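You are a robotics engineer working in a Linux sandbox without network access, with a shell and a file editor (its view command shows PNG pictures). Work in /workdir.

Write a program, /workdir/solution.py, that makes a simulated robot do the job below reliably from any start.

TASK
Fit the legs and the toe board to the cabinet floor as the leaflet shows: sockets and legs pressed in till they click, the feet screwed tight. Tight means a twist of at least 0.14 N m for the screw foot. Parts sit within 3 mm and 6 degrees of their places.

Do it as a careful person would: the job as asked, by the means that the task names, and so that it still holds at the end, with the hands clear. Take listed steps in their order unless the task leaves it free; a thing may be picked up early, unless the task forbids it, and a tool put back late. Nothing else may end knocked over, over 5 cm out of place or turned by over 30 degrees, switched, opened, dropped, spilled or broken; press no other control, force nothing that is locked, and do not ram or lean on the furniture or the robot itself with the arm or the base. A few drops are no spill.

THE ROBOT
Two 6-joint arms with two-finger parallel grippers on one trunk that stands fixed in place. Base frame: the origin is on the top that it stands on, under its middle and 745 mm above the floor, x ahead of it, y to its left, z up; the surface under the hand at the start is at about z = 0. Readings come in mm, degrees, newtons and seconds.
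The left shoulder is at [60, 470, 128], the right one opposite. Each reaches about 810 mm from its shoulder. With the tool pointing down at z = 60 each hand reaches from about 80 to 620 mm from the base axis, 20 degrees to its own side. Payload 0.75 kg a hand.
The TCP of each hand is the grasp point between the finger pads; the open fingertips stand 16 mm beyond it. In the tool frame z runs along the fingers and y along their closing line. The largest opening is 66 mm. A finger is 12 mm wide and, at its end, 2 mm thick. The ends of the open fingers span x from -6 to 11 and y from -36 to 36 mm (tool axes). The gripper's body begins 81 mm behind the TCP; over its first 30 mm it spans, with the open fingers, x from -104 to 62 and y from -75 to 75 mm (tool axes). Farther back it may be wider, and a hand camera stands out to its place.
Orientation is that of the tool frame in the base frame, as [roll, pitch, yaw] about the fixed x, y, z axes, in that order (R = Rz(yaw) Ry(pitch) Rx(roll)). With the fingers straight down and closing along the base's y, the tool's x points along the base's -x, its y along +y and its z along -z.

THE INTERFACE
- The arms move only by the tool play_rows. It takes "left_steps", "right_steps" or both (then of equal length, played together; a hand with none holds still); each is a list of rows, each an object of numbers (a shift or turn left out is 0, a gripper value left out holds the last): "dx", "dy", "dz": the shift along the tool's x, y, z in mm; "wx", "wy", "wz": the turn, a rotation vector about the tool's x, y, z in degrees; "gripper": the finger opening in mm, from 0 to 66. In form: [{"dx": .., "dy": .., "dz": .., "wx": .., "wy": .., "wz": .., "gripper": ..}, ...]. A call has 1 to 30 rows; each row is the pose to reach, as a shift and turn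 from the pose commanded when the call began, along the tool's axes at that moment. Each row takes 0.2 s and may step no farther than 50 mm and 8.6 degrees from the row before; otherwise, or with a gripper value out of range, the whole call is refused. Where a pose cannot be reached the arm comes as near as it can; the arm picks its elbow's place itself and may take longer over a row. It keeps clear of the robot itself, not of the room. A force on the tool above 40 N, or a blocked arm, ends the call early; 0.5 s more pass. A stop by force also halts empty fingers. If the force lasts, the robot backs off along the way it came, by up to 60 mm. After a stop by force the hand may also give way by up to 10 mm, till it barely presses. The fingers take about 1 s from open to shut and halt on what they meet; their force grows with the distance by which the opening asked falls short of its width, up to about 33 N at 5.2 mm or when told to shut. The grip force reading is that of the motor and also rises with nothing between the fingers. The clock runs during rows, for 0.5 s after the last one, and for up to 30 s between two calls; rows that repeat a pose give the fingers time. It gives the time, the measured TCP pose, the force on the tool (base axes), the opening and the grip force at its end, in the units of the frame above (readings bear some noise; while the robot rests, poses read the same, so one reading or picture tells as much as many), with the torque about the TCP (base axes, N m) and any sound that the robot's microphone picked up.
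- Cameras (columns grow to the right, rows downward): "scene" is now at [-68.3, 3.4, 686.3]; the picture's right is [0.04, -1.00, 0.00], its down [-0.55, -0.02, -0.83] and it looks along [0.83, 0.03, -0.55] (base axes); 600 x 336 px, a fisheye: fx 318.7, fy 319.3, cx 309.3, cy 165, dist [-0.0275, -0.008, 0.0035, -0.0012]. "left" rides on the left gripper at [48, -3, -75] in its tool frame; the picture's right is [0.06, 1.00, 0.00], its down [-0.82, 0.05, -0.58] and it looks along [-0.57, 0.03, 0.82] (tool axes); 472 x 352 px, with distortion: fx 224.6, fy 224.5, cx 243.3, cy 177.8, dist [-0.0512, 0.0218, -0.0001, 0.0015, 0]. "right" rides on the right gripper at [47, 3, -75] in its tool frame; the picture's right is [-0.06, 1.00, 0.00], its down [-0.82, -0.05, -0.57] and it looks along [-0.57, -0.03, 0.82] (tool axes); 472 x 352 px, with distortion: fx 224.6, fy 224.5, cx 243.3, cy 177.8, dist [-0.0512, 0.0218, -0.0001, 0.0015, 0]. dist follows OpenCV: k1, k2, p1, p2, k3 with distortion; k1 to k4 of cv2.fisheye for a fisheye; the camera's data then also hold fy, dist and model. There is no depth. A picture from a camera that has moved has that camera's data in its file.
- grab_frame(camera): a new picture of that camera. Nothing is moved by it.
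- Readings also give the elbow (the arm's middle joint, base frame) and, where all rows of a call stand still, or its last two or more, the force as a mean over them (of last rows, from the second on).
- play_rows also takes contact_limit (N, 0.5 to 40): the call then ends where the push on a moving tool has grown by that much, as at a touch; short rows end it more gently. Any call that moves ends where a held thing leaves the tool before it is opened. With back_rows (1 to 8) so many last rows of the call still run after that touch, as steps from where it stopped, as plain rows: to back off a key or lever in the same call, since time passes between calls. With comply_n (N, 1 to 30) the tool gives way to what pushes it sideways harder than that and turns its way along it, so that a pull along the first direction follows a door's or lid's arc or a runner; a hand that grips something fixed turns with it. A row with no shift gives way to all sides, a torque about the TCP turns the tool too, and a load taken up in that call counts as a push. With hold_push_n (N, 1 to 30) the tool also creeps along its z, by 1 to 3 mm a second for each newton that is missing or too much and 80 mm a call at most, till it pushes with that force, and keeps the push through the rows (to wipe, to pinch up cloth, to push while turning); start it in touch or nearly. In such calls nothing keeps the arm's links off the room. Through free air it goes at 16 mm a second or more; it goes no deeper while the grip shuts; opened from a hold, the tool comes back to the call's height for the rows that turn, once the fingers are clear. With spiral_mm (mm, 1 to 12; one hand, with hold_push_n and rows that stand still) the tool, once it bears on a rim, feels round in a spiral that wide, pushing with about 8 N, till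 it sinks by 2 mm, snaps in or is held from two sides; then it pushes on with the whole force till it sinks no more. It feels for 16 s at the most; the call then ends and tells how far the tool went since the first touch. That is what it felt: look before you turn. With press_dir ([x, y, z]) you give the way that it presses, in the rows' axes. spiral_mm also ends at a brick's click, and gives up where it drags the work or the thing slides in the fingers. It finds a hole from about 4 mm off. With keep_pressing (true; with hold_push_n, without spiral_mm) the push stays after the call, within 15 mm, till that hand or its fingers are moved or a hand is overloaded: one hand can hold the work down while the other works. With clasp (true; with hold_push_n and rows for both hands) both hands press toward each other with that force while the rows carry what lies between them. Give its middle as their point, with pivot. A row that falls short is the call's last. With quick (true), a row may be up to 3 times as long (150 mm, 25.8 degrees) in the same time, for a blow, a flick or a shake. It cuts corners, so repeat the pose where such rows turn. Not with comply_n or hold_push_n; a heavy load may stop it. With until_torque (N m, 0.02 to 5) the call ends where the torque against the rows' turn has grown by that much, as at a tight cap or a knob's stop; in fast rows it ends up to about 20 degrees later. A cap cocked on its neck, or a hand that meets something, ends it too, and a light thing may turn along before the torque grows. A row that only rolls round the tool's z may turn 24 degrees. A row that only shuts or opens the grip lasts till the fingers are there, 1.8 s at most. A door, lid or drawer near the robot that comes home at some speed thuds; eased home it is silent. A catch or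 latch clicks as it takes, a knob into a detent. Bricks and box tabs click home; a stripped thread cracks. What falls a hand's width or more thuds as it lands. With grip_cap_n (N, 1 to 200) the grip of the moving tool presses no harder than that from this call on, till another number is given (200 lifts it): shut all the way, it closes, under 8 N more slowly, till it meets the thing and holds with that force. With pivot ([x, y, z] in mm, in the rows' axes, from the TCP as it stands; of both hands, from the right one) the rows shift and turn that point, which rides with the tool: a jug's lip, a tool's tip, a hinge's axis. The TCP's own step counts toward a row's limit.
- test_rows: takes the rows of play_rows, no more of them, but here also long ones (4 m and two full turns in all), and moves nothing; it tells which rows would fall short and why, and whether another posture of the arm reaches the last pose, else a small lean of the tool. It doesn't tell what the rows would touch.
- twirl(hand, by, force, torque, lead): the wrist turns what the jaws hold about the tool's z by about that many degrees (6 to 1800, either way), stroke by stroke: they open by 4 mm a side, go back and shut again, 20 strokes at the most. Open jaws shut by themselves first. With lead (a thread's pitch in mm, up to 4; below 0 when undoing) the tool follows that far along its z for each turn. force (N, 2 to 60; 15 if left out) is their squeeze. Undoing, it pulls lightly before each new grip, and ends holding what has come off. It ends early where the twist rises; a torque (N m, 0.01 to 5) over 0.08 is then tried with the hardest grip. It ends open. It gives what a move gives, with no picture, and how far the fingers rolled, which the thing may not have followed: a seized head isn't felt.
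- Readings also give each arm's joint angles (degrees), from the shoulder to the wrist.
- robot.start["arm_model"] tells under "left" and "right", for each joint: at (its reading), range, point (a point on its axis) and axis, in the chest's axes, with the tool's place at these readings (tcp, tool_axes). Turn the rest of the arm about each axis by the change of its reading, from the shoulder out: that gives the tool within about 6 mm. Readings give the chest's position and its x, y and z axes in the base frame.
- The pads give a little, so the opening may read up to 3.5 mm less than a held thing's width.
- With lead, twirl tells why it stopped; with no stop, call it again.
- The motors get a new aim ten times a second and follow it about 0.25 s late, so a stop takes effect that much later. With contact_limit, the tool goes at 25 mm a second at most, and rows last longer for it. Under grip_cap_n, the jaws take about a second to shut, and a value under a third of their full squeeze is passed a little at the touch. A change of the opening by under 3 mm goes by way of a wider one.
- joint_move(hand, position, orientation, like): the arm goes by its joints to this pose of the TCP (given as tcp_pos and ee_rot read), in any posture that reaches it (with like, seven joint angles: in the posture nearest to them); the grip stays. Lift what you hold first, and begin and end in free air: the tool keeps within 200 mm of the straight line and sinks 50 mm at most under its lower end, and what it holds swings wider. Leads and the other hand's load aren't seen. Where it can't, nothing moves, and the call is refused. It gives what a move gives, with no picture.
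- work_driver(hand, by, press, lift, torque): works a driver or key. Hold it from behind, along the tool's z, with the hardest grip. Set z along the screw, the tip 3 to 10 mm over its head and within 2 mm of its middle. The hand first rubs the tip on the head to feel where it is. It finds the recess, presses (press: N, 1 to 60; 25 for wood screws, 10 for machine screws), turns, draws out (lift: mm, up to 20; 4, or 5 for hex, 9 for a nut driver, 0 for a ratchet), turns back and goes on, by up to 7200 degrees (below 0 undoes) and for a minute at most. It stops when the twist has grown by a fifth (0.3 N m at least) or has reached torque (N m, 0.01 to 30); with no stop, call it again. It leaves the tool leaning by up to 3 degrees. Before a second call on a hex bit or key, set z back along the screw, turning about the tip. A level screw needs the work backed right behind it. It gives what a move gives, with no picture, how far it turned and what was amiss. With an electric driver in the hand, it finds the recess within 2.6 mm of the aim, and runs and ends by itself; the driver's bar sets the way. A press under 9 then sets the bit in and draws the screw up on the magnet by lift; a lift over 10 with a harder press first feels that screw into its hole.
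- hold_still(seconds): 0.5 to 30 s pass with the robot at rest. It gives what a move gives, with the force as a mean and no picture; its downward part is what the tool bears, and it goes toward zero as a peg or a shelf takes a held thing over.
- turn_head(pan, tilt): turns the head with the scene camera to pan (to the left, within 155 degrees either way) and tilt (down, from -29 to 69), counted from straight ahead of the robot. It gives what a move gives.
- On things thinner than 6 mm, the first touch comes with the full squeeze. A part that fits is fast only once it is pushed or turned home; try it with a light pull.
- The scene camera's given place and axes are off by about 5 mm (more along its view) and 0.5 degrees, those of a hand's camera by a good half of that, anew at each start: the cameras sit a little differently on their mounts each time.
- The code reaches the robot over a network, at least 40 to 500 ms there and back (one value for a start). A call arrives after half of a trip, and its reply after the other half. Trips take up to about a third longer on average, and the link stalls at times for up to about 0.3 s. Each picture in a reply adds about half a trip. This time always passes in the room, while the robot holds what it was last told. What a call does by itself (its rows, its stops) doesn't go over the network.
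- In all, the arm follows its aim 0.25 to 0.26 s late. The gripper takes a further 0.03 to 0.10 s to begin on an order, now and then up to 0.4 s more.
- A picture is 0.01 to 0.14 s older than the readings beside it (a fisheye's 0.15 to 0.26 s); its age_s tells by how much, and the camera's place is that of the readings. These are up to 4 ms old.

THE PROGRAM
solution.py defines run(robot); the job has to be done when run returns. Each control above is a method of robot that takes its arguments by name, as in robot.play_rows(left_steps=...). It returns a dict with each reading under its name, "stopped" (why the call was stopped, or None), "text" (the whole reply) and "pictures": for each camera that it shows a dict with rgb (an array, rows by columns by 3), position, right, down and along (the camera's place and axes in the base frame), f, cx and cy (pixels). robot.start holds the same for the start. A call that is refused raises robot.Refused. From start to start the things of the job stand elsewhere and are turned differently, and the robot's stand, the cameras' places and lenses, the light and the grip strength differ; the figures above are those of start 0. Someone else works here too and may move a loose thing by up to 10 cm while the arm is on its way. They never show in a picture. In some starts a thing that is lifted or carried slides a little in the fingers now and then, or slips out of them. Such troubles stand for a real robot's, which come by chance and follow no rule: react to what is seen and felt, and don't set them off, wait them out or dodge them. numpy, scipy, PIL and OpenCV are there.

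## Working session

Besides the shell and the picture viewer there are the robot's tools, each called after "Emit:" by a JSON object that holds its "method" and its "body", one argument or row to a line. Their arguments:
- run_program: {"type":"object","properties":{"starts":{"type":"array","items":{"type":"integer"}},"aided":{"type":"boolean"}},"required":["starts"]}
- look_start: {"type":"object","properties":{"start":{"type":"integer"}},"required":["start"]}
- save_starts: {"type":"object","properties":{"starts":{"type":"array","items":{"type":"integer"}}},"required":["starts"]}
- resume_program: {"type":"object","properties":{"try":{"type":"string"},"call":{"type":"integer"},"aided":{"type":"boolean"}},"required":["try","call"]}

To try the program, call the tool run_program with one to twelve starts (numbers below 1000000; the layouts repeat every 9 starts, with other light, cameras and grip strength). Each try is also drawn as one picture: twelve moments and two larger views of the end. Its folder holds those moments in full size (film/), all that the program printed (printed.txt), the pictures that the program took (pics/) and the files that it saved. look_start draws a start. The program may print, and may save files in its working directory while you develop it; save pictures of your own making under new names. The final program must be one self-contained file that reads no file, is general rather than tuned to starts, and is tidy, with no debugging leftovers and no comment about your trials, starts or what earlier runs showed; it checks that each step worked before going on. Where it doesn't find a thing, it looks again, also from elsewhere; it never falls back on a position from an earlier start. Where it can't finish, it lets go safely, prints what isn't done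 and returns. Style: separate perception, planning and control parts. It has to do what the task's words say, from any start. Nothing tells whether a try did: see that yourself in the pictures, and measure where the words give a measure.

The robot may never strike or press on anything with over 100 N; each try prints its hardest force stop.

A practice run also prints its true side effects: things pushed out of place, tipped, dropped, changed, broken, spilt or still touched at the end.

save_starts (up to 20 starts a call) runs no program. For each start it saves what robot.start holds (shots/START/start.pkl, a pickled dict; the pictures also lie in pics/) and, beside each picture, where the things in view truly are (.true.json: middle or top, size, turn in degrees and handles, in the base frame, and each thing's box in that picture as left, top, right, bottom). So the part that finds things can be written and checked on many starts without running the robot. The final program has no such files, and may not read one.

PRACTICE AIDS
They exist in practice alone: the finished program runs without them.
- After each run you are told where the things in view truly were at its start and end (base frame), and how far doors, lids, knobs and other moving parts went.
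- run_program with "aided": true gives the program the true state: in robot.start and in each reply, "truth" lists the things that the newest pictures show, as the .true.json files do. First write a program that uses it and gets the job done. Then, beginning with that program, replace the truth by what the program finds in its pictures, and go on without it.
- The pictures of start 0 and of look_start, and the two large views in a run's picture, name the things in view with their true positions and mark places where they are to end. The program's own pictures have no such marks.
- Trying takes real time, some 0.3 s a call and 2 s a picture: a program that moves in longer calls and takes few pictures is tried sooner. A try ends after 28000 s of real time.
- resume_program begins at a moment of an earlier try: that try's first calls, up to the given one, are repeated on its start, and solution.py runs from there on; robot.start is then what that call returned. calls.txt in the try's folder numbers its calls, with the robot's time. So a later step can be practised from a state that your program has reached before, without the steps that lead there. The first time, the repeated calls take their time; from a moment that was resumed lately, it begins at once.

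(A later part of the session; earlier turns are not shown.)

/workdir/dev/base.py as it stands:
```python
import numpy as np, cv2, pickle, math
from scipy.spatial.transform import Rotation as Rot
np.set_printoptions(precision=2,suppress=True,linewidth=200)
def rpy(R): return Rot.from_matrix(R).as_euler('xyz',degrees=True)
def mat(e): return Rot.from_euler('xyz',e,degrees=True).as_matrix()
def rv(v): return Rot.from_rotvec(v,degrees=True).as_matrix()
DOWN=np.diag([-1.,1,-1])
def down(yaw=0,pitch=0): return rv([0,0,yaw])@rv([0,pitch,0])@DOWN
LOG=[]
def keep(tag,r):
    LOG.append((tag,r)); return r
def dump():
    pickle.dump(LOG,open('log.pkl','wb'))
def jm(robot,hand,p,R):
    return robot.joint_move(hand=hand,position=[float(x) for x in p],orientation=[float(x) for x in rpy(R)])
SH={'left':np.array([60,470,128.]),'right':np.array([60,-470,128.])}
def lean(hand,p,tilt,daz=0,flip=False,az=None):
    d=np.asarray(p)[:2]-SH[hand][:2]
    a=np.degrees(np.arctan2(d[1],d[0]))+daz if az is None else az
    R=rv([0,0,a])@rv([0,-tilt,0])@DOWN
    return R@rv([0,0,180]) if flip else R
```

Emit:
{"method": "run_program", "body": {
  "starts": [0,3],
  "aided": true
}}

```text
start 0: the program ran to its end; ended at 61 s after 66 calls; force stops 0; side effects: none; picture: runs/005_start0/film.png
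truly, at the start (base frame, mm): toe clip middle [439.0, -150.0, 31.0], turned 90.0 degrees; toe clip middle [439.0, -235.0, 31.0], turned 90.0 degrees; short toe board middle [520.0, 435.0, 52.0], turned 180.0 degrees; leg socket middle [635.0, -150.0, 33.0], turned 90.0 degrees; cabinet leg middle [637.0, 280.0, 46.0], turned 90.0 degrees; screw foot middle [637.0, 358.0, 32.0], turned 90.0 degrees; leg socket middle [550.0, -150.0, 33.0], turned 90.0 degrees; cabinet leg middle [559.0, 280.0, 46.0], turned 90.0 degrees; screw foot middle [559.0, 358.0, 32.0], turned 90.0 degrees; leg socket middle [635.0, -235.0, 33.0], turned 90.0 degrees; cabinet leg middle [481.0, 280.0, 46.0], turned 90.0 degrees; screw foot middle [481.0, 358.0, 32.0], turned 90.0 degrees; leg socket middle [550.0, -235.0, 33.0], turned 90.0 degrees; cabinet leg middle [403.0, 280.0, 46.0], turned 90.0 degrees; screw foot middle [403.0, 358.0, 32.0], turned 90.0 degrees; legs leaflet middle [174.0, 25.0, 133.0], turned 90.0 degrees
truly, at the end (base frame, mm): toe clip middle [439.0, -150.0, 31.0], turned 90.0 degrees; toe clip middle [421.0, -226.0, 31.0], turned 38.0 degrees; short toe board middle [520.0, 435.0, 52.0], turned 180.0 degrees; leg socket middle [635.0, -150.0, 33.0], turned 90.0 degrees; cabinet leg middle [637.0, 280.0, 46.0], turned 90.0 degrees; screw foot middle [637.0, 358.0, 32.0], turned 90.0 degrees; leg socket middle [550.0, -150.0, 33.0], turned 90.0 degrees; leg socket middle [635.0, -235.0, 33.0], turned 90.0 degrees; cabinet leg middle [481.0, 280.0, 46.0], turned 90.0 degrees; screw foot middle [481.0, 358.0, 32.0], turned 90.0 degrees; leg socket middle [569.0, -191.0, 44.0], turned -91.0 degrees; cabinet leg middle [403.0, 280.0, 46.0], turned 90.0 degrees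; screw foot middle [403.0, 358.0, 32.0], turned 90.0 degrees; cabinet floor panel middle [520.0, 70.0, 21.0], turned 90.0 degrees; legs jig board middle [520.0, 70.0, 21.0], turned 90.0 degrees; legs leaflet middle [174.0, 25.0, 133.0], turned 90.0 degrees
r0 [440, -190, 150] [436.4, -191.5, 143.3] [-179.1, -1.2, -179.9] [36.5, 23.8, 0.0, 73.0, 0.0, 84.7, 36.3]
r1 [440, -235, 85] [438.3, -236.4, 71.3] [-179.0, -1.7, 180.0] [31.7, 23.1, 0.0, 88.4, 0.0, 70.5, 31.7]
r2 [430, -235, 80] [427.9, -237.1, 67.4] [178.5, 18.6, -100.6] [25.1, 15.3, 0.0, 103.6, 20.0, 53.0, -65.6]
r3 [430, -190, 90] [427.5, -191.9, 83.6] [179.4, -15.4, -89.8] [41.9, 31.2, 0.0, 73.8, -11.1, 86.0, -46.4]
r4 [540, -235, 90] [537.4, -237.5, 82.1] [180.0, 8.8, -153.9] [26.0, 32.0, 0.0, 71.8, 0.0, 67.5, -0.1]
r5 [540, -235, 75] [537.0, -237.3, 57.4] [-179.9, 32.9, -154.0] [26.1, 22.0, 0.0, 99.9, -0.4, 25.1, 0.4]
r6 refused it found no way there; nothing moved
r7 refused it found no way there; nothing moved
r8 refused it found no way there; nothing moved
r9 [475, -35, 90] [471.4, -36.5, 80.6] [-180.0, 23.8, -133.6] [46.5, 36.3, 0.0, 67.4, -0.1, 52.5, 0.2]
r10 [605, -35, 90] [602.1, -38.5, 76.7] [179.8, 48.4, -141.6] [38.5, 45.6, 0.0, 61.1, 0.2, 25.0, -0.2]
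r11 [560, 0, 130] [558.2, -1.0, 100.9] [179.8, -52.3, 42.0] [43.7, 40.8, 0.0, 67.4, -4.7, 19.5, -174.6]
r12 [450, -35, 200] [452.2, -35.1, 178.7] [-179.9, 32.8, -131.9] [47.9, 24.6, 0.0, 71.1, 0.0, 51.6, -0.2]
a [350, -350, 260] [352.6, -348.3, 252.8] [-179.6, -1.1, -179.7] [22.5, -7.2, 0.0, 93.5, 0.0, 94.9, 22.2]
l0 [400, 320, 200] [399.8, 321.0, 198.1] [179.8, -0.5, -180.0] [23.7, 2.8, 0.0, 92.4, 0.1, 85.4, 23.6]
l1 [403, 280, 130] [402.5, 280.4, 127.8] [-180.0, -0.4, 151.2] [29.0, 9.0, 0.0, 97.9, 0.0, 73.5, 0.2]
l2 [403, 358, 125] [402.3, 358.1, 116.4] [179.9, -1.3, 161.9] [18.2, 4.7, 0.0, 106.0, -0.1, 70.7, 0.0]
l3 [380, 320, 110] [379.4, 321.5, 103.3] [179.1, 29.0, -180.0] [34.2, -8.8, 0.0, 130.1, -27.6, 37.9, 53.3]
l4 refused it found no way there; nothing moved
l5 [480, 435, 150] [476.8, 435.0, 143.9] [179.7, -1.0, -179.7] [4.9, 13.6, 0.0, 88.4, -0.2, 79.1, 5.1]
l6 refused it found no way there; nothing moved
l7 [475, 175, 120] [471.5, 175.6, 112.2] [-179.9, -1.3, 144.6] [35.5, 32.8, 0.0, 64.0, 0.1, 84.5, 0.0]
l8 [605, 175, 120] [601.4, 177.3, 109.5] [179.9, 28.6, 151.4] [28.4, 36.0, 0.0, 63.7, -0.1, 51.8, -0.1]
l9 [475, -35, 130] [474.3, -34.5, 115.4] [179.9, 43.5, 129.4] [50.6, 36.1, 0.0, 68.4, -0.2, 32.1, 0.1]
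l10 refused it found no way there; nothing moved

start 3: the program ran to its end; ended at 88 s after 66 calls; force stops 0; side effects: none; picture: runs/005_start3/film.png
truly, at the start (base frame, mm): toe clip middle [439.0, -150.0, 31.0], turned 90.0 degrees; toe clip middle [439.0, -235.0, 31.0], turned 90.0 degrees; short toe board middle [520.0, 435.0, 52.0], turned 180.0 degrees; leg socket middle [635.0, -150.0, 33.0], turned 90.0 degrees; cabinet leg middle [637.0, 280.0, 46.0], turned 90.0 degrees; screw foot middle [637.0, 358.0, 32.0], turned 90.0 degrees; leg socket middle [550.0, -150.0, 33.0], turned 90.0 degrees; cabinet leg middle [559.0, 280.0, 46.0], turned 90.0 degrees; screw foot middle [559.0, 358.0, 32.0], turned 90.0 degrees; leg socket middle [635.0, -235.0, 33.0], turned 90.0 degrees; cabinet leg middle [481.0, 280.0, 46.0], turned 90.0 degrees; screw foot middle [481.0, 358.0, 32.0], turned 90.0 degrees; leg socket middle [550.0, -235.0, 33.0], turned 90.0 degrees; cabinet leg middle [403.0, 280.0, 46.0], turned 90.0 degrees; screw foot middle [403.0, 358.0, 32.0], turned 90.0 degrees; legs leaflet middle [176.0, -11.0, 133.0], turned 89.0 degrees
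truly, at the end (base frame, mm): toe clip middle [439.0, -150.0, 31.0], turned 90.0 degrees; toe clip middle [408.0, -223.0, 31.0], turned 51.0 degrees; short toe board middle [520.0, 435.0, 52.0], turned 180.0 degrees; leg socket middle [635.0, -150.0, 33.0], turned 90.0 degrees; cabinet leg middle [637.0, 280.0, 46.0], turned 90.0 degrees; screw foot middle [637.0, 358.0, 32.0], turned 90.0 degrees; leg socket middle [550.0, -150.0, 33.0], turned 90.0 degrees; leg socket middle [635.0, -235.0, 33.0], turned 90.0 degrees; cabinet leg middle [481.0, 280.0, 46.0], turned 90.0 degrees; screw foot middle [481.0, 358.0, 32.0], turned 90.0 degrees; leg socket middle [551.0, -236.0, 33.0], turned 176.0 degrees; cabinet leg middle [403.0, 280.0, 46.0], turned 90.0 degrees; screw foot middle [403.0, 358.0, 32.0], turned 90.0 degrees; cabinet floor panel middle [520.0, 70.0, 21.0], turned 90.0 degrees; legs jig board middle [520.0, 70.0, 21.0], turned 90.0 degrees; legs leaflet middle [176.0, -11.0, 133.0], turned 89.0 degrees
r0 [440, -190, 150] [437.6, -191.4, 143.7] [-179.3, -0.8, -180.0] [36.5, 23.7, 0.0, 73.0, -0.1, 84.3, 36.4]
r1 [440, -235, 85] [437.8, -236.1, 70.7] [-178.9, -1.7, 179.9] [31.8, 23.1, 0.0, 88.5, -0.1, 70.5, 31.9]
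r2 [430, -235, 80] [427.0, -235.5, 67.2] [178.5, 18.7, -100.3] [25.3, 15.3, 0.0, 103.6, 20.2, 52.9, -65.8]
r3 [430, -190, 90] [427.7, -191.9, 83.2] [179.1, -15.4, -89.5] [41.8, 31.3, 0.0, 73.6, -11.0, 86.1, -46.8]
r4 [540, -235, 90] [535.7, -237.2, 81.2] [-179.9, 8.6, -153.5] [26.1, 31.8, 0.0, 72.2, 0.0, 67.4, -0.4]
r5 [540, -235, 75] [536.8, -236.0, 57.3] [180.0, 32.6, -154.0] [26.1, 22.2, 0.0, 99.5, 0.0, 25.7, 0.1]
r6 refused it found no way there; nothing moved
r7 refused it found no way there; nothing moved
r8 refused it found no way there; nothing moved
r9 [475, -35, 90] [471.3, -37.4, 80.3] [-179.9, 23.8, -133.4] [46.5, 36.2, 0.0, 67.7, -0.1, 52.3, -0.2]
r10 [605, -35, 90] [601.9, -38.7, 77.3] [-179.9, 48.2, -141.5] [38.6, 45.6, 0.0, 60.8, -0.3, 25.5, 0.2]
r11 [560, 0, 130] [558.4, -1.1, 100.8] [-177.6, -52.3, 38.8] [43.7, 40.8, 0.0, 67.4, -4.2, 19.5, -173.1]
r12 [450, -35, 200] [452.3, -34.8, 179.0] [-179.7, 32.7, -131.8] [48.0, 24.7, 0.0, 70.8, -0.3, 51.9, 0.0]
a [350, -350, 260] [352.1, -347.6, 252.7] [-179.6, -1.0, -179.5] [22.7, -7.2, 0.0, 93.6, 0.0, 94.8, 22.2]
l0 [400, 320, 200] [399.8, 320.8, 198.2] [179.8, -0.5, 179.9] [23.7, 2.8, 0.0, 92.3, 0.0, 85.4, 23.6]
l1 [403, 280, 130] [402.9, 281.1, 128.0] [-180.0, -0.4, 151.0] [28.9, 9.1, 0.0, 97.9, 0.0, 73.6, -0.1]
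l2 [403, 358, 125] [402.0, 358.1, 116.3] [179.8, -1.7, 161.9] [18.2, 4.9, 0.0, 105.7, -0.2, 71.1, 0.1]
l3 [380, 320, 110] [378.9, 321.4, 102.7] [179.2, 28.9, 179.7] [34.1, -8.9, 0.0, 130.1, -27.3, 37.8, 52.7]
l4 refused it found no way there; nothing moved
l5 [480, 435, 150] [477.2, 436.1, 144.2] [179.7, -0.8, -180.0] [4.8, 13.5, 0.0, 88.5, -0.2, 78.9, 4.7]
l6 refused it found no way there; nothing moved
l7 [475, 175, 120] [471.4, 176.0, 112.0] [179.8, -1.1, 144.5] [35.6, 32.7, 0.0, 64.4, -0.2, 84.1, 0.1]
l8 [605, 175, 120] [601.6, 175.8, 109.7] [180.0, 28.6, 151.5] [28.5, 36.1, 0.0, 63.5, 0.1, 51.8, -0.1]
l9 [475, -35, 130] [474.6, -33.8, 113.1] [-179.9, 43.3, 129.4] [50.5, 36.2, 0.0, 68.5, 0.2, 32.0, -0.3]
l10 refused it found no way there; nothing moved
```

```bash
cd /workdir; cat > dev/mont.py <<'E'
import pickle,cv2,numpy as np,sys
def mont(ims,cols=4,s=1,fn='/workdir/m.png'):
    out=[]
    for t,im in ims:
        im=cv2.resize(np.ascontiguousarray(im),None,fx=s,fy=s,interpolation=cv2.INTER_CUBIC) if s!=1 else np.ascontiguousarray(im).copy()
        cv2.putText(im,str(t),(4,16),0,0.55,(255,0,255),2); out.append(im)
    H=max(i.shape[0] for i in out);W=max(i.shape[1] for i in out)
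    out=[np.pad(i,((0,H-i.shape[0]),(0,W-i.shape[1]),(0,0))) for i in out]
    while len(out)%cols: out.append(np.zeros_like(out[0]))
    cv2.imwrite(fn,np.vstack([np.hstack(out[i:i+cols]) for i in range(0,len(out),cols)])[:,:,::-1])
E
python3 - <<'E'
import sys; sys.path.insert(0,'dev')
from mont import *
L=pickle.load(open('runs/005_start0/log.pkl','rb'))
mont([(t,v[2]['pictures'][v[0]]['rgb'][::-1,::-1]) for t,v in L if t[0]=='r'],4,1,'m.png')
mont([(t,v[2]['pictures'][v[0]]['rgb'][::-1,::-1]) for t,v in L if t[0]=='l'],4,1,'m2.png')
E
```

```text
(no output)
```

View /workdir/m.png

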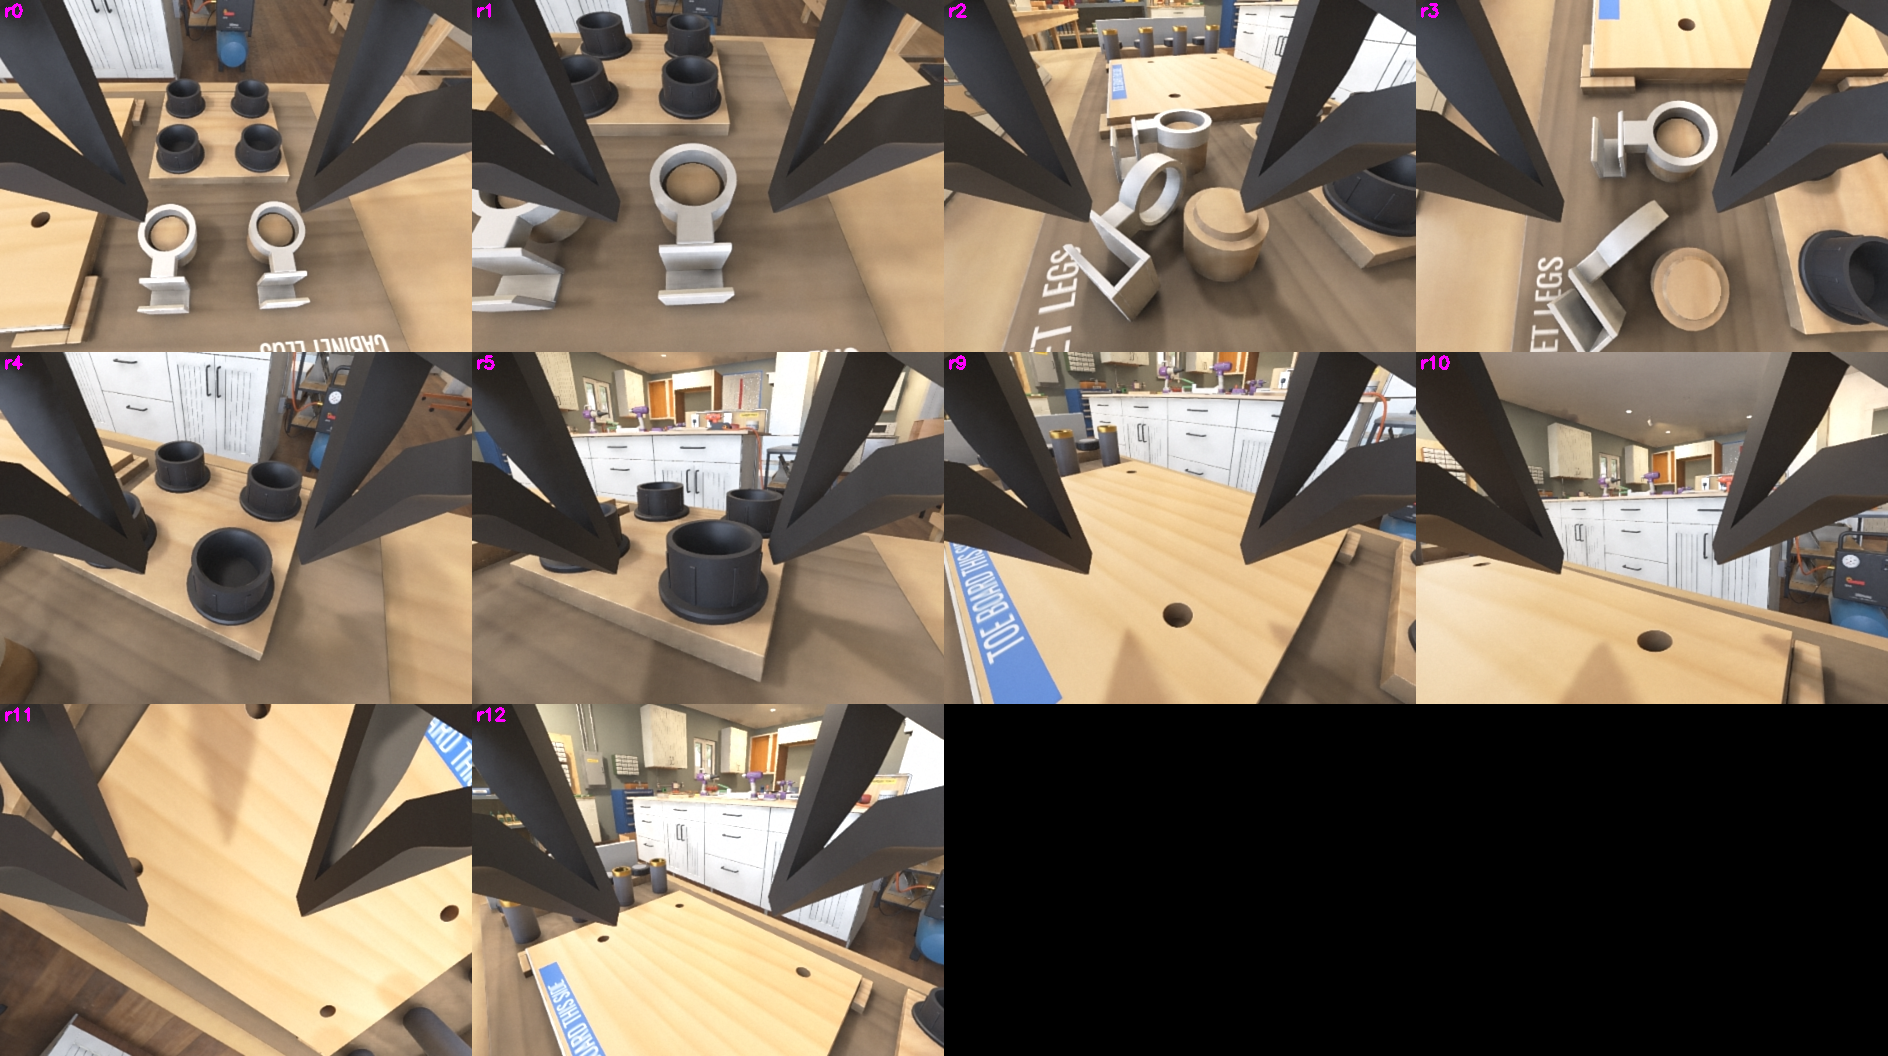

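View /workdir/m2.png

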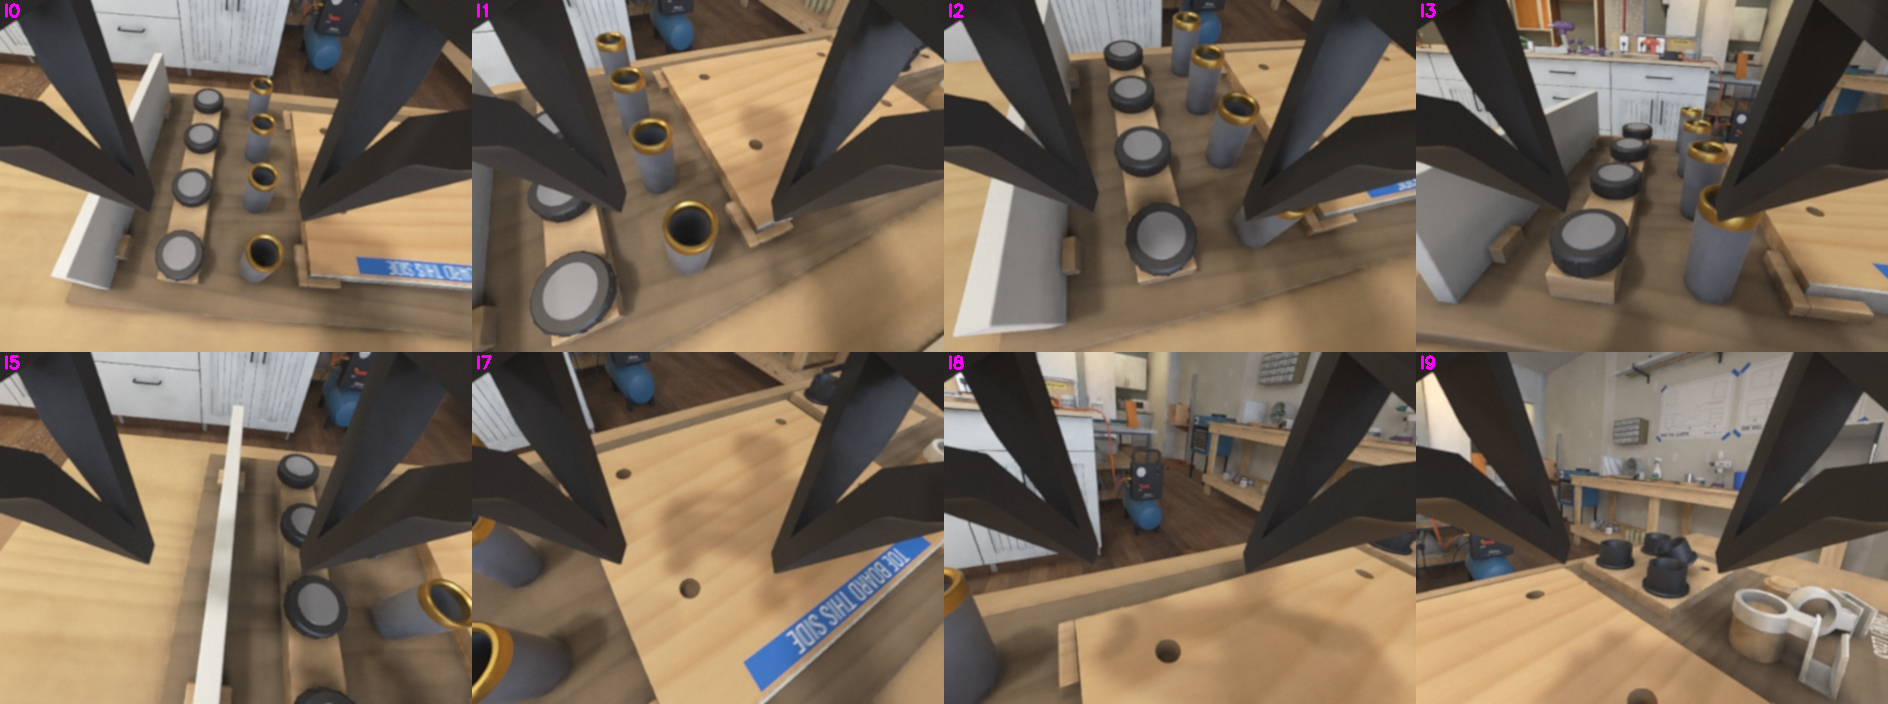

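```bash
cd /workdir; python3 - <<'E'
import sys; sys.path.insert(0,'dev')
from mont import *
L=dict(pickle.load(open('runs/005_start0/log.pkl','rb')))
L3=dict(pickle.load(open('runs/005_start3/log.pkl','rb')))
def g(L,t,x,y,w=200,h=200,gam=0.7):
    v=L[t]; im=v[2]['pictures'][v[0]]['rgb'][::-1,::-1][y:y+h,x:x+w]
    return (t,(255*(im/255.)**gam).astype(np.uint8))
mont([g(L,'r1',120,125),g(L,'r2',110,100,220,220),g(L,'r3',130,60),g(L,'r5',140,130),g(L3,'l3',130,120),g(L3,'l1',50,140)],3,3,'m.png')
E
```

```text
(no output)
```

View /workdir/m.png

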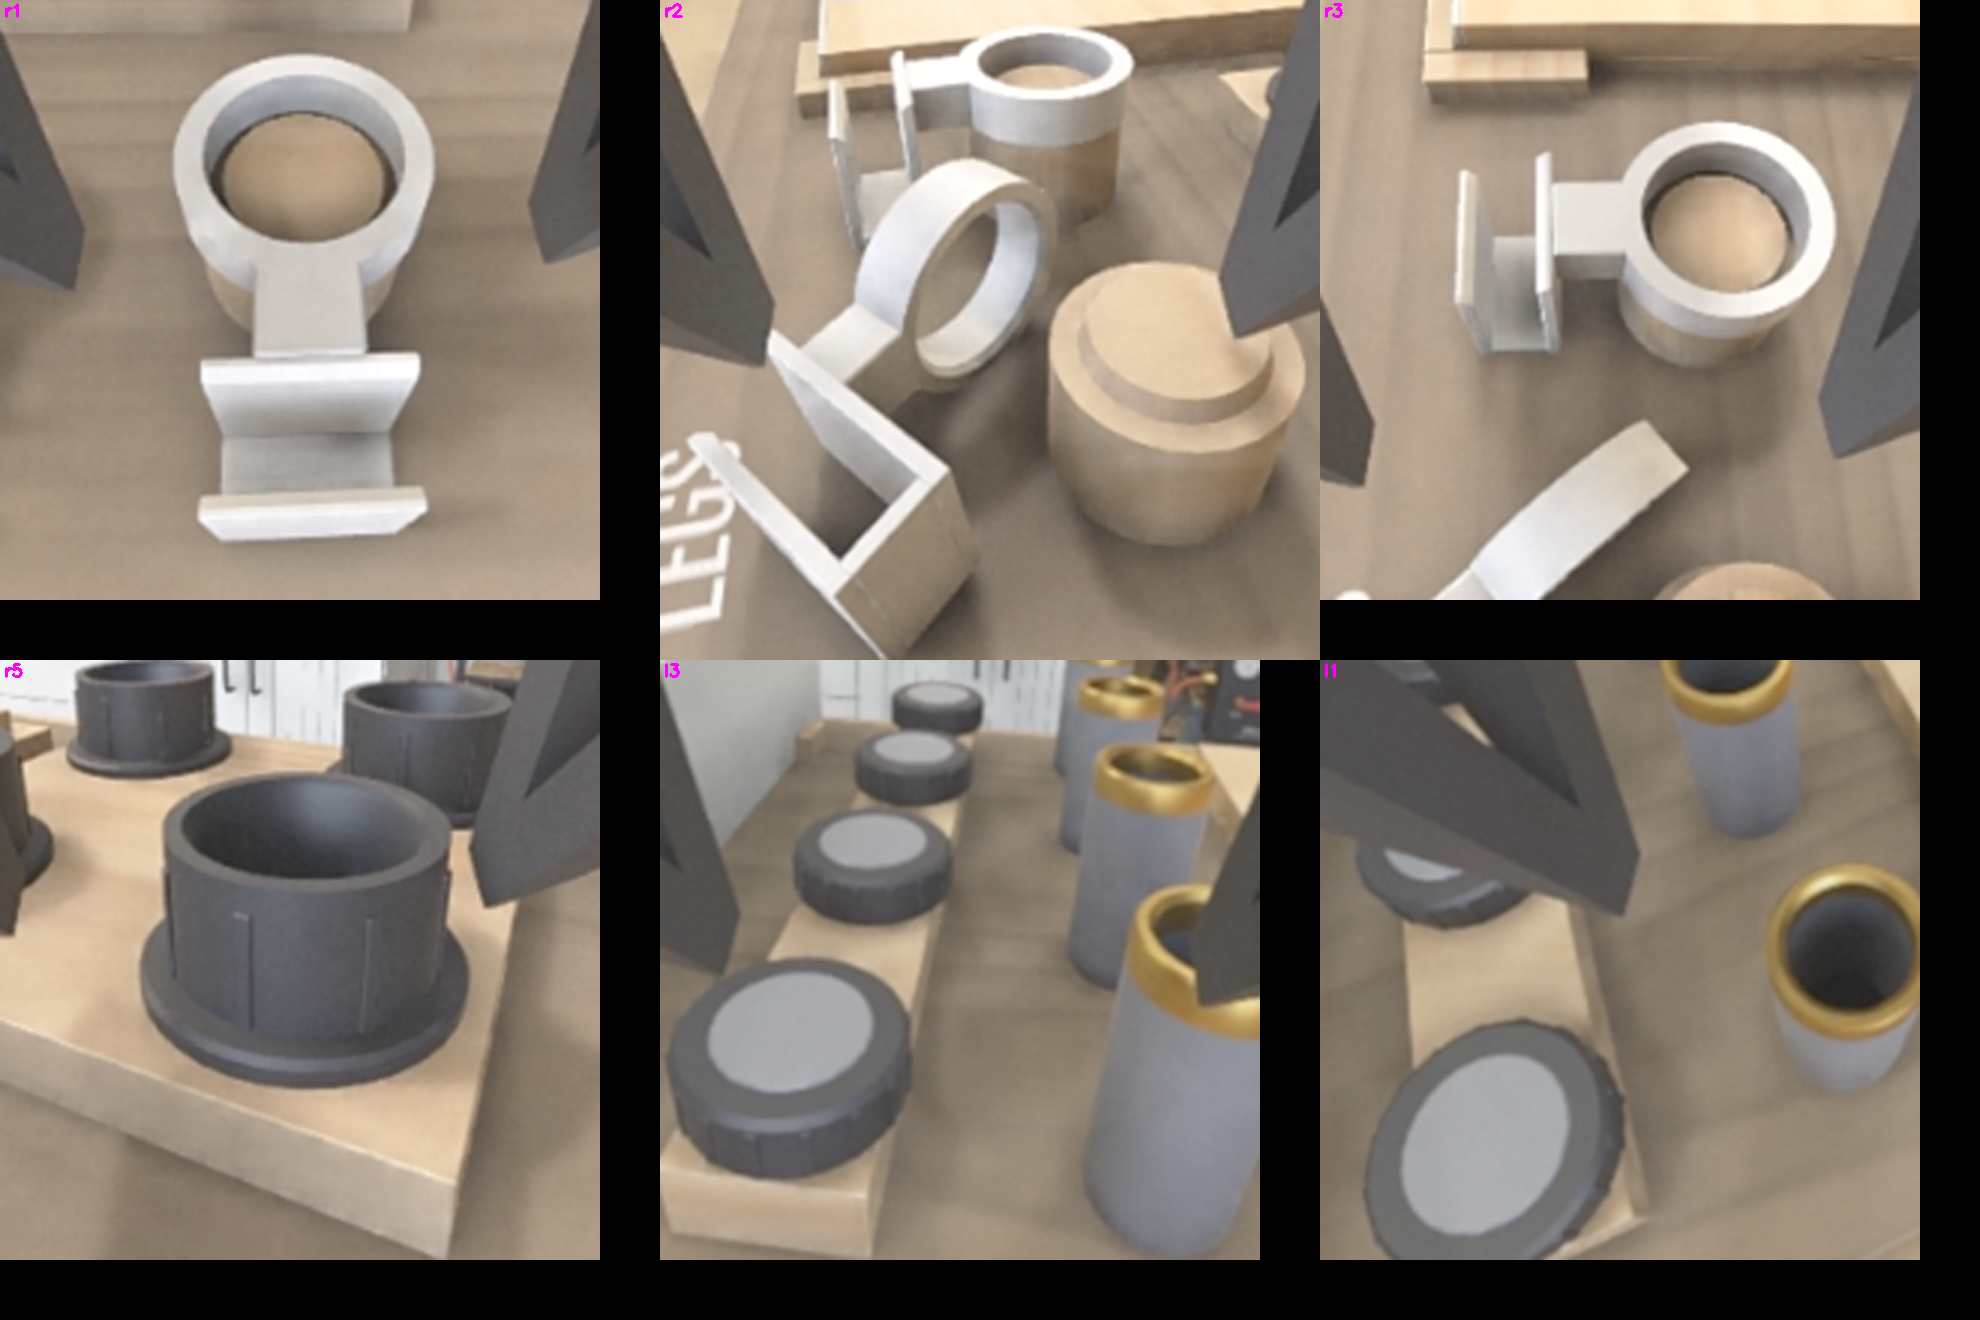

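```bash
cd /workdir; cat > dev/kin.py <<'E'
import numpy as np
from scipy.spatial.transform import Rotation as Rot
J=[0,1,3,4,5,6]
def rot(v):
    v=np.asarray(v,float); a=np.linalg.norm(v)
    if a<1e-12: return np.eye(3)
    k=v/a; K=np.array([[0,-k[2],k[1]],[k[2],0,-k[0]],[-k[1],k[0],0]])
    return np.eye(3)+np.sin(a)*K+(1-np.cos(a))*K@K
def log(R): return Rot.from_matrix(R).as_rotvec()
class Kin:
    def __init__(s,start,hand):
        m=start['arm_model'][hand]; c=np.array([0,0,128.])
        s.q0=np.radians(np.array(m['at'])[J]); s.pt=np.array(m['point'])[J]+c; s.ax=np.array(m['axis'])[J]; s.ax/=np.linalg.norm(s.ax,axis=1)[:,None]
        s.p0=np.array(m['tcp'])+c; s.R0=Rot.from_matrix(np.array(m['tool_axes']).T).as_matrix(); s.lim=np.radians(np.array(m['range'])[J])
    def chain(s,q):
        R=np.eye(3); t=np.zeros(3); P=[];A=[]
        for i in range(6):
            P.append(R@s.pt[i]+t); A.append(R@s.ax[i])
            Q=rot(s.ax[i]*(q[i]-s.q0[i])); t=t+R@(s.pt[i]-Q@s.pt[i]); R=R@Q
        return R@s.p0+t,R@s.R0,np.array(P),np.array(A)
    def fk(s,q): return s.chain(q)[:2]
    def jac(s,q):
        p,R,P,A=s.chain(q); return np.vstack([np.cross(A,p-P).T,A.T])
    def ik(s,p,R,q):
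        q=np.array(q,float); W=np.array([1,1,1,200,200,200.])
        for _ in range(60):
            pp,RR=s.fk(q); e=np.r_[p-pp,log(R@RR.T)]*W
            if np.abs(e).max()<1e-3: break
            Jm=s.jac(q)*W[:,None]; d=np.linalg.solve(Jm.T@Jm+4*np.eye(6),Jm.T@e); q+=d*min(1,0.3/np.abs(d).max())
        return q,np.linalg.norm(e)
def qof(r,h): return np.radians(np.array(r[h+'_joint angles'])[J])
E
python3 - <<'E'
import sys; sys.path.insert(0,'dev')
from kin import *; from base import *
for s in (0,3):
  st=pickle.load(open(f'shots/{s}/start.pkl','rb'))
  K={h:Kin(st,h) for h in('left','right')}
  for h in K:
    p,R,P,A=K[h].chain(np.zeros(6)); print(h,p,R.ravel(),P.ravel(),A.ravel())
  for t,v in pickle.load(open(f'runs/005_start{s}/log.pkl','rb')):
    if v[0]=='scene': continue
    h,r,g,p,R=v; q=qof(r,h); pp,RR=K[h].fk(q)
    qc,e=K[h].ik(p,R,q)
    cp=g['pictures'][h]; Rm=mat(r[h+'_ee_rot'])
    print(t,'fkerr',pp-r[h+'_tcp_pos'],np.degrees(log(RR@Rm.T)),'q',np.degrees(q),'q-qc',np.degrees(q-qc),'F',r[h+'_wrist_force'],'cam',Rm.T@(cp['position']-r[h+'_tcp_pos']))
E
```

```text
left [119.36 470.03 927.86] [ 1.  0. -0. -0.  1. -0.  0.  0.  1.] [ 60.   470.    80.    60.   470.   128.   119.49 469.99 428.   119.49 470.06 628.06 119.44 469.98 728.08 119.47 470.02 832.82] [ 0.  0. -1.  0.  1.  0.  0.  1.  0.  0. -0. -1.  0.  1. -0.  0.  0. -1.]
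right [ 119.56 -470.    927.76] [ 1. -0. -0.  0.  1. -0.  0.  0.  1.] [  60.   -470.     80.     60.   -470.    128.    119.61 -469.98  428.07  119.64 -469.98  628.    119.66 -469.97  728.03  119.65 -469.95  832.75] [ 0.  0.  1. -0.  1.  0. -0.  1. -0. -0.  0.  1. -0.  1. -0.  0.  0.  1.]
r0 fkerr [ 0.06  0.04 -0.03] [ 0.01 -0.03  0.04] q [36.5 23.8 73.   0.  84.7 36.3] q-qc [ 0.12  0.46  0.58 -0.02  0.43 -0.03] F [-6.6, -5.3, -1.2] cam [ 47.48   3.2  -75.28]
r1 fkerr [ 0.08  0.07 -0.27] [-0.05 -0.04 -0.06] q [31.7 23.1 88.4  0.  70.5 31.7] q-qc [-0.03  1.81 -0.02 -0.02  0.18  0.03] F [9.1, 6.0, -1.7] cam [ 47.15   3.69 -75.31]
r2 fkerr [ 0.26 -0.07  0.02] [-0.03 -0.    0.02] q [ 25.1  15.3 103.6  20.   53.  -65.6] q-qc [ 0.    1.6  -0.03 -0.54  0.29  0.45] F [8.2, 4.1, -1.0] cam [ 47.22   2.32 -75.47]
r3 fkerr [-0.22  0.05  0.01] [-0.05  0.03 -0.03] q [ 41.9  31.2  73.8 -11.1  86.  -46.4] q-qc [ 0.02  0.21  0.99  0.07 -0.43  0.07] F [-7.4, -7.3, -1.7] cam [ 47.23   2.78 -75.44]
r4 fkerr [ 0.    0.37 -0.23] [-0.03  0.05 -0.05] q [26.  32.  71.8  0.  67.5 -0.1] q-qc [-0.08  0.59  0.45  0.    0.22 -0.05] F [-2.8, -1.3, 2.0] cam [ 46.91   3.42 -75.46]
r5 fkerr [0.26 0.47 0.49] [ 0.06 -0.13 -0.01] q [26.1 22.  99.9 -0.4 25.1  0.4] q-qc [ 0.02  1.67  0.24 -0.4   0.06  0.45] F [9.6, 3.1, -2.4] cam [ 47.25   3.15 -74.99]
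r9 fkerr [ 0.28 -0.05  0.15] [ 0.04 -0.03 -0.1 ] q [46.5 36.3 67.4 -0.1 52.5  0.2] q-qc [ 0.15  0.45  0.7  -0.1   0.01  0.25] F [-7.5, -8.0, -1.8] cam [ 46.94   3.13 -75.13]
r10 fkerr [-0.27 -0.11 -0.37] [-0.08  0.01 -0.01] q [38.5 45.6 61.1  0.2 25.  -0.2] q-qc [-0.09  0.4   1.09  0.2   0.17 -0.15] F [-9.3, -7.0, 0.7] cam [ 47.02   3.04 -75.09]
r11 fkerr [ 0.13 -0.17 -0.43] [-0.   -0.04 -0.  ] q [  43.7   40.8   67.4   -4.7   19.5 -174.6] q-qc [ 0.48  2.22  0.34 -4.72  0.19  5.48] F [11.5, 10.2, -1.9] cam [ 47.83   2.89 -74.82]
r12 fkerr [ 0.37 -0.4  -0.54] [-0.04  0.04 -0.02] q [47.9 24.6 71.1  0.  51.6 -0.2] q-qc [-0.22  2.01  0.17  0.    0.08 -0.15] F [8.7, 10.3, 0.8] cam [ 47.18   2.81 -75.26]
l0 fkerr [-0.31 -0.35 -0.28] [-0.06  0.04 -0.05] q [23.7  2.8 92.4  0.1 85.4 23.6] q-qc [-0.11  0.26  0.09  0.09  0.2  -0.16] F [2.2, -1.0, 3.7] cam [ 47.65  -3.34 -74.8 ]
l1 fkerr [-0.08 -0.19  0.24] [-0.03 -0.04  0.04] q [29.   9.  97.9  0.  73.5  0.2] q-qc [0.01 0.22 0.1  0.   0.04 0.24] F [0.5, -1.0, 3.3] cam [ 47.56  -3.49 -74.77]
l2 fkerr [-0.41 -0.14 -0.03] [ 0.01  0.05 -0.09] q [ 18.2   4.7 106.   -0.1  70.7   0. ] q-qc [ 0.11  1.21  0.21 -0.1  -0.07  0.04] F [8.8, -3.1, 0.6] cam [ 47.65  -3.21 -74.94]
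l3 fkerr [ 0.04  0.24 -0.39] [-0.05  0.02  0.04] q [ 34.2  -8.8 130.1 -27.6  37.9  53.3] q-qc [-0.07  1.11  0.04 -0.18  0.27  0.45] F [6.7, -3.4, -0.2] cam [ 48.11  -3.62 -74.98]
l5 fkerr [-0.14 -0.01 -0.38] [-0.01  0.03 -0.09] q [ 4.9 13.6 88.4 -0.2 79.1  5.1] q-qc [ 0.13  0.31  0.82 -0.2  -0.09  0.38] F [-9.1, 1.0, -2.4] cam [ 47.73  -3.06 -74.9 ]
l7 fkerr [0.27 0.27 0.53] [-0.03 -0.04 -0.05] q [35.5 32.8 64.   0.1 84.5  0. ] q-qc [0.09 0.48 0.59 0.11 0.18 0.04] F [-9.9, 7.0, -2.8] cam [ 47.28  -3.32 -74.74]
l8 fkerr [0.29 0.14 0.2 ] [0.05 0.03 0.08] q [28.4 36.  63.7 -0.1 51.8 -0.1] q-qc [-0.03  0.37  0.86 -0.09  0.22 -0.06] F [-6.2, 3.9, 0.1] cam [ 47.31  -3.65 -74.78]
l9 fkerr [ 0.27  0.4  -0.24] [ 0.05  0.02 -0.02] q [50.6 36.1 68.4 -0.2 32.1  0.1] q-qc [ 0.01  1.22  0.02 -0.19  0.3   0.13] F [6.1, -6.1, 1.3] cam [ 47.81  -3.41 -74.74]
left [119.46 469.92 927.85] [ 1.  0. -0. -0.  1. -0.  0.  0.  1.] [ 60.   470.    80.    60.   470.   128.   119.52 469.98 428.03 119.46 469.98 628.02 119.48 469.96 728.06 119.48 470.   832.81] [ 0.  0. -1. -0.  1.  0. -0.  1.  0. -0.  0. -1. -0.  1.  0. -0.  0. -1.]
right [ 119.52 -469.97  927.92] [ 1. -0. -0.  0.  1.  0.  0. -0.  1.] [  60.   -470.     80.     60.   -470.    128.    119.54 -469.96  428.08  119.57 -470.    628.09  119.54 -470.02  728.1   119.58 -470.04  832.91] [ 0.  0.  1.  0.  1.  0.  0.  1.  0. -0. -0.  1.  0.  1.  0.  0. -0.  1.]
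r0 fkerr [0.19 0.45 0.34] [ 0.03 -0.1   0.06] q [36.5 23.7 73.  -0.1 84.3 36.4] q-qc [ 0.12  0.35  0.59 -0.13  0.02  0.07] F [-2.6, -1.7, 0.4] cam [ 47.56   3.28 -75.29]
r1 fkerr [-0.09 -0.15 -0.18] [-0.09 -0.01 -0.03] q [31.8 23.1 88.5 -0.1 70.5 31.9] q-qc [ 0.07  1.81  0.08 -0.12  0.16  0.23] F [9.6, 6.0, -1.0] cam [ 47.76   3.28 -75.29]
r2 fkerr [0.44 0.08 0.34] [ 0.05 -0.07 -0.02] q [ 25.3  15.3 103.6  20.2  52.9 -65.8] q-qc [ 0.19  1.59  0.02 -0.33  0.16  0.23] F [8.5, 4.6, -0.9] cam [ 47.19   3.08 -75.14]
r3 fkerr [ 0.16 -0.19  0.51] [ 0.03 -0.09 -0.01] q [ 41.8  31.3  73.6 -11.   86.1 -46.8] q-qc [-0.09  0.27  0.84  0.17 -0.36 -0.33] F [-5.9, -5.7, 0.2] cam [ 47.33   3.11 -75.82]
r4 fkerr [0.03 0.25 0.3 ] [ 0.06 -0.02 -0.04] q [26.1 31.8 72.2  0.  67.4 -0.4] q-qc [ 0.01  0.38  0.87  0.    0.1  -0.35] F [-7.6, -3.3, 0.5] cam [ 47.56   3.25 -75.57]
r5 fkerr [ 0.46 -0.21  0.05] [ 0.09 -0.01 -0.03] q [26.1 22.2 99.5  0.  25.7  0.1] q-qc [ 0.01  1.87 -0.16 -0.01  0.64  0.15] F [8.1, 5.1, -3.2] cam [ 47.54   3.18 -75.39]
r9 fkerr [-0.02  0.37 -0.21] [-0.01 -0.08  0.1 ] q [46.5 36.2 67.7 -0.1 52.3 -0.2] q-qc [ 0.15  0.34  1.01 -0.1  -0.2  -0.15] F [-7.9, -9.0, -1.0] cam [ 47.39   3.34 -75.33]
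r10 fkerr [-0.31  0.44 -0.03] [-0.06  0.02  0.09] q [38.6 45.6 60.8 -0.3 25.5  0.2] q-qc [ 0.    0.42  0.77 -0.31  0.67  0.25] F [-9.3, -6.6, 1.1] cam [ 47.39   3.4  -75.22]
r11 fkerr [-0.21  0.18 -0.37] [0.01 0.04 0.06] q [  43.7   40.8   67.4   -4.2   19.5 -173.1] q-qc [ 0.46  2.24  0.31 -4.18  0.2   6.92] F [10.2, 11.3, -2.7] cam [ 47.64   2.42 -75.24]
r12 fkerr [ 0.3  -0.42 -0.34] [-0.05  0.02 -0.05] q [48.  24.7 70.8 -0.3 51.9  0. ] q-qc [-0.12  2.1  -0.12 -0.3   0.37  0.05] F [7.4, 9.2, 0.0] cam [ 47.34   3.33 -75.21]
l0 fkerr [ 0.14 -0.06  0.15] [-0.   -0.08  0.05] q [23.7  2.8 92.3  0.  85.4 23.6] q-qc [-0.09  0.26 -0.01 -0.02  0.21 -0.14] F [0.7, 0.4, 3.5] cam [ 47.35  -3.42 -74.7 ]
l1 fkerr [-0.54 -0.15 -0.62] [0.07 0.14 0.05] q [28.9  9.1 97.9  0.  73.6 -0.1] q-qc [-0.08  0.31  0.1   0.    0.14 -0.04] F [0.1, 0.0, 3.7] cam [ 47.12  -3.19 -74.67]
l2 fkerr [0.07 0.07 0.32] [-0.02 -0.04 -0.01] q [ 18.2   4.9 105.7  -0.2  71.1   0.1] q-qc [ 0.12  1.4  -0.08 -0.2   0.34  0.16] F [8.5, -2.5, 0.5] cam [ 47.29  -2.89 -74.84]
l3 fkerr [0.54 0.11 0.7 ] [-0.01 -0.06  0.08] q [ 34.1  -8.9 130.1 -27.3  37.8  52.7] q-qc [-0.15  1.01  0.02  0.12  0.19 -0.13] F [7.2, -3.9, -1.3] cam [ 47.15  -3.26 -74.97]
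l5 fkerr [-0.32 -0.47 -0.46] [-0.03  0.04 -0.09] q [ 4.8 13.5 88.5 -0.2 78.9  4.7] q-qc [ 0.04  0.21  0.93 -0.2  -0.28 -0.01] F [-7.3, 0.3, -2.7] cam [ 47.35  -3.11 -74.76]
l7 fkerr [ 0.21  0.12 -0.47] [0.03 0.05 0.03] q [35.6 32.7 64.4 -0.2 84.1  0.1] q-qc [ 0.2   0.37  1.01 -0.2  -0.22  0.15] F [-9.7, 6.2, -1.9] cam [ 46.99  -2.87 -74.82]
l8 fkerr [-0.08 -0.17  0.26] [-0.09 -0.   -0.03] q [28.5 36.1 63.5  0.1 51.8 -0.1] q-qc [ 0.08  0.47  0.67  0.1   0.22 -0.05] F [-5.0, 3.0, 0.5] cam [ 47.42  -2.8  -74.83]
l9 fkerr [0.12 0.07 0.38] [-0.   -0.07  0.04] q [50.5 36.2 68.5  0.2 32.  -0.3] q-qc [-0.08  1.32  0.13  0.19  0.21 -0.24] F [4.9, -6.4, 1.5] cam [ 47.35  -2.85 -74.71]
```

```bash
cd /workdir; cat > dev/e2.py <<'E'
def run(robot):
    rng=np.random.default_rng(1)
    K={h:Kin(robot.start,h) for h in SH}
    r=robot.turn_head(pan=6,tilt=48)
    robot.hold_still(seconds=0.6)
    keep('s',('scene',r,robot.grab_frame(camera='scene')))
    st={}
    def jmove(h,p,R):
        r=jm(robot,h,p,R); st[h]=K[h].ik(np.array(p,float),R,qof(r,h))[0]; keep('jm',(h,r,None,st[h].copy())); return r
    def go(h,q,grip=None,tag='go'):
        p0,R0=K[h].fk(st[h]); p1,R1=K[h].fk(q)
        n=int(max(1,np.ceil(np.linalg.norm(p1-p0)/25),np.ceil(np.degrees(np.linalg.norm(log(R0.T@R1)))/6)))
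        rows=[]
        for i in range(1,n+1):
            p,R=K[h].fk(st[h]+(q-st[h])*i/n); d=R0.T@(p-p0); w=np.degrees(log(R0.T@R))
            row=dict(zip(['dx','dy','dz','wx','wy','wz'],map(float,[*d,*w])))
            if grip is not None: row['gripper']=grip
            rows.append(row)
        r=robot.play_rows(**{h+'_steps':rows}); st[h]=q.copy(); keep(tag,(h,r,None,q.copy()))
        if r['stopped']: print(r['stopped'])
        return r
    def goto(h,p,R,**k): 
        q,e=K[h].ik(np.array(p,float),R,st[h])
        if e>0.1: print('unreach',p); return None
        return go(h,q,**k)
    def pic(h,tag='pic'):
        r=robot.hold_still(seconds=0.5); keep(tag,(h,r,robot.grab_frame(camera=h),st[h].copy()))
    for h,sg in(('right',-1),('left',1)):
        p=[400,sg*300,260]; jmove(h,p,lean(h,p,0))
        if h=='right':
            P=[([420,-200,200],0,-30),([420,-200,160],0,30),([440,-190,130],0,-36),([520,-190,130],15,-20),([600,-190,130],35,0),([540,-120,150],30,30),([430,-80,130],5,0),([430,-60,130],25,-40),([475,-35,110],45,0),([560,-35,130],45,0),([560,-35,130],45,30),([560,-35,130],45,-30),([400,-100,200],10,20)]
        else:
            P=[([380,320,220],0,20),([420,300,170],0,-40),([450,320,170],0,60),([500,320,170],25,20),([440,300,160],45,20),([440,175,160],0,0),([440,175,160],0,60),([440,175,160],0,-60),([560,175,150],30,0),([560,175,150],35,30),([450,0,130],45,0),([440,70,170],15,-40),([400,200,200],10,20)]
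        for i,(p,t,da) in enumerate(P):
            if goto(h,p,lean(h,p,t,da)): pic(h)
            if i in(2,5,9):
                q0=st[h].copy()
                for k in range(14):
                    go(h,q0+np.radians(rng.uniform(-1,1,6)*[1,1.6,1.5,2,2,2]),tag='small')
                pic(h)
        for g in (45,30,12,0,66):
            go(h,st[h],grip=g); pic(h,'grip')
        p=[350,sg*380,260]; goto(h,p,lean(h,p,0))
    dump()
E
cat dev/base.py dev/kin.py dev/e2.py > solution.py
```

```text
(no output)
```

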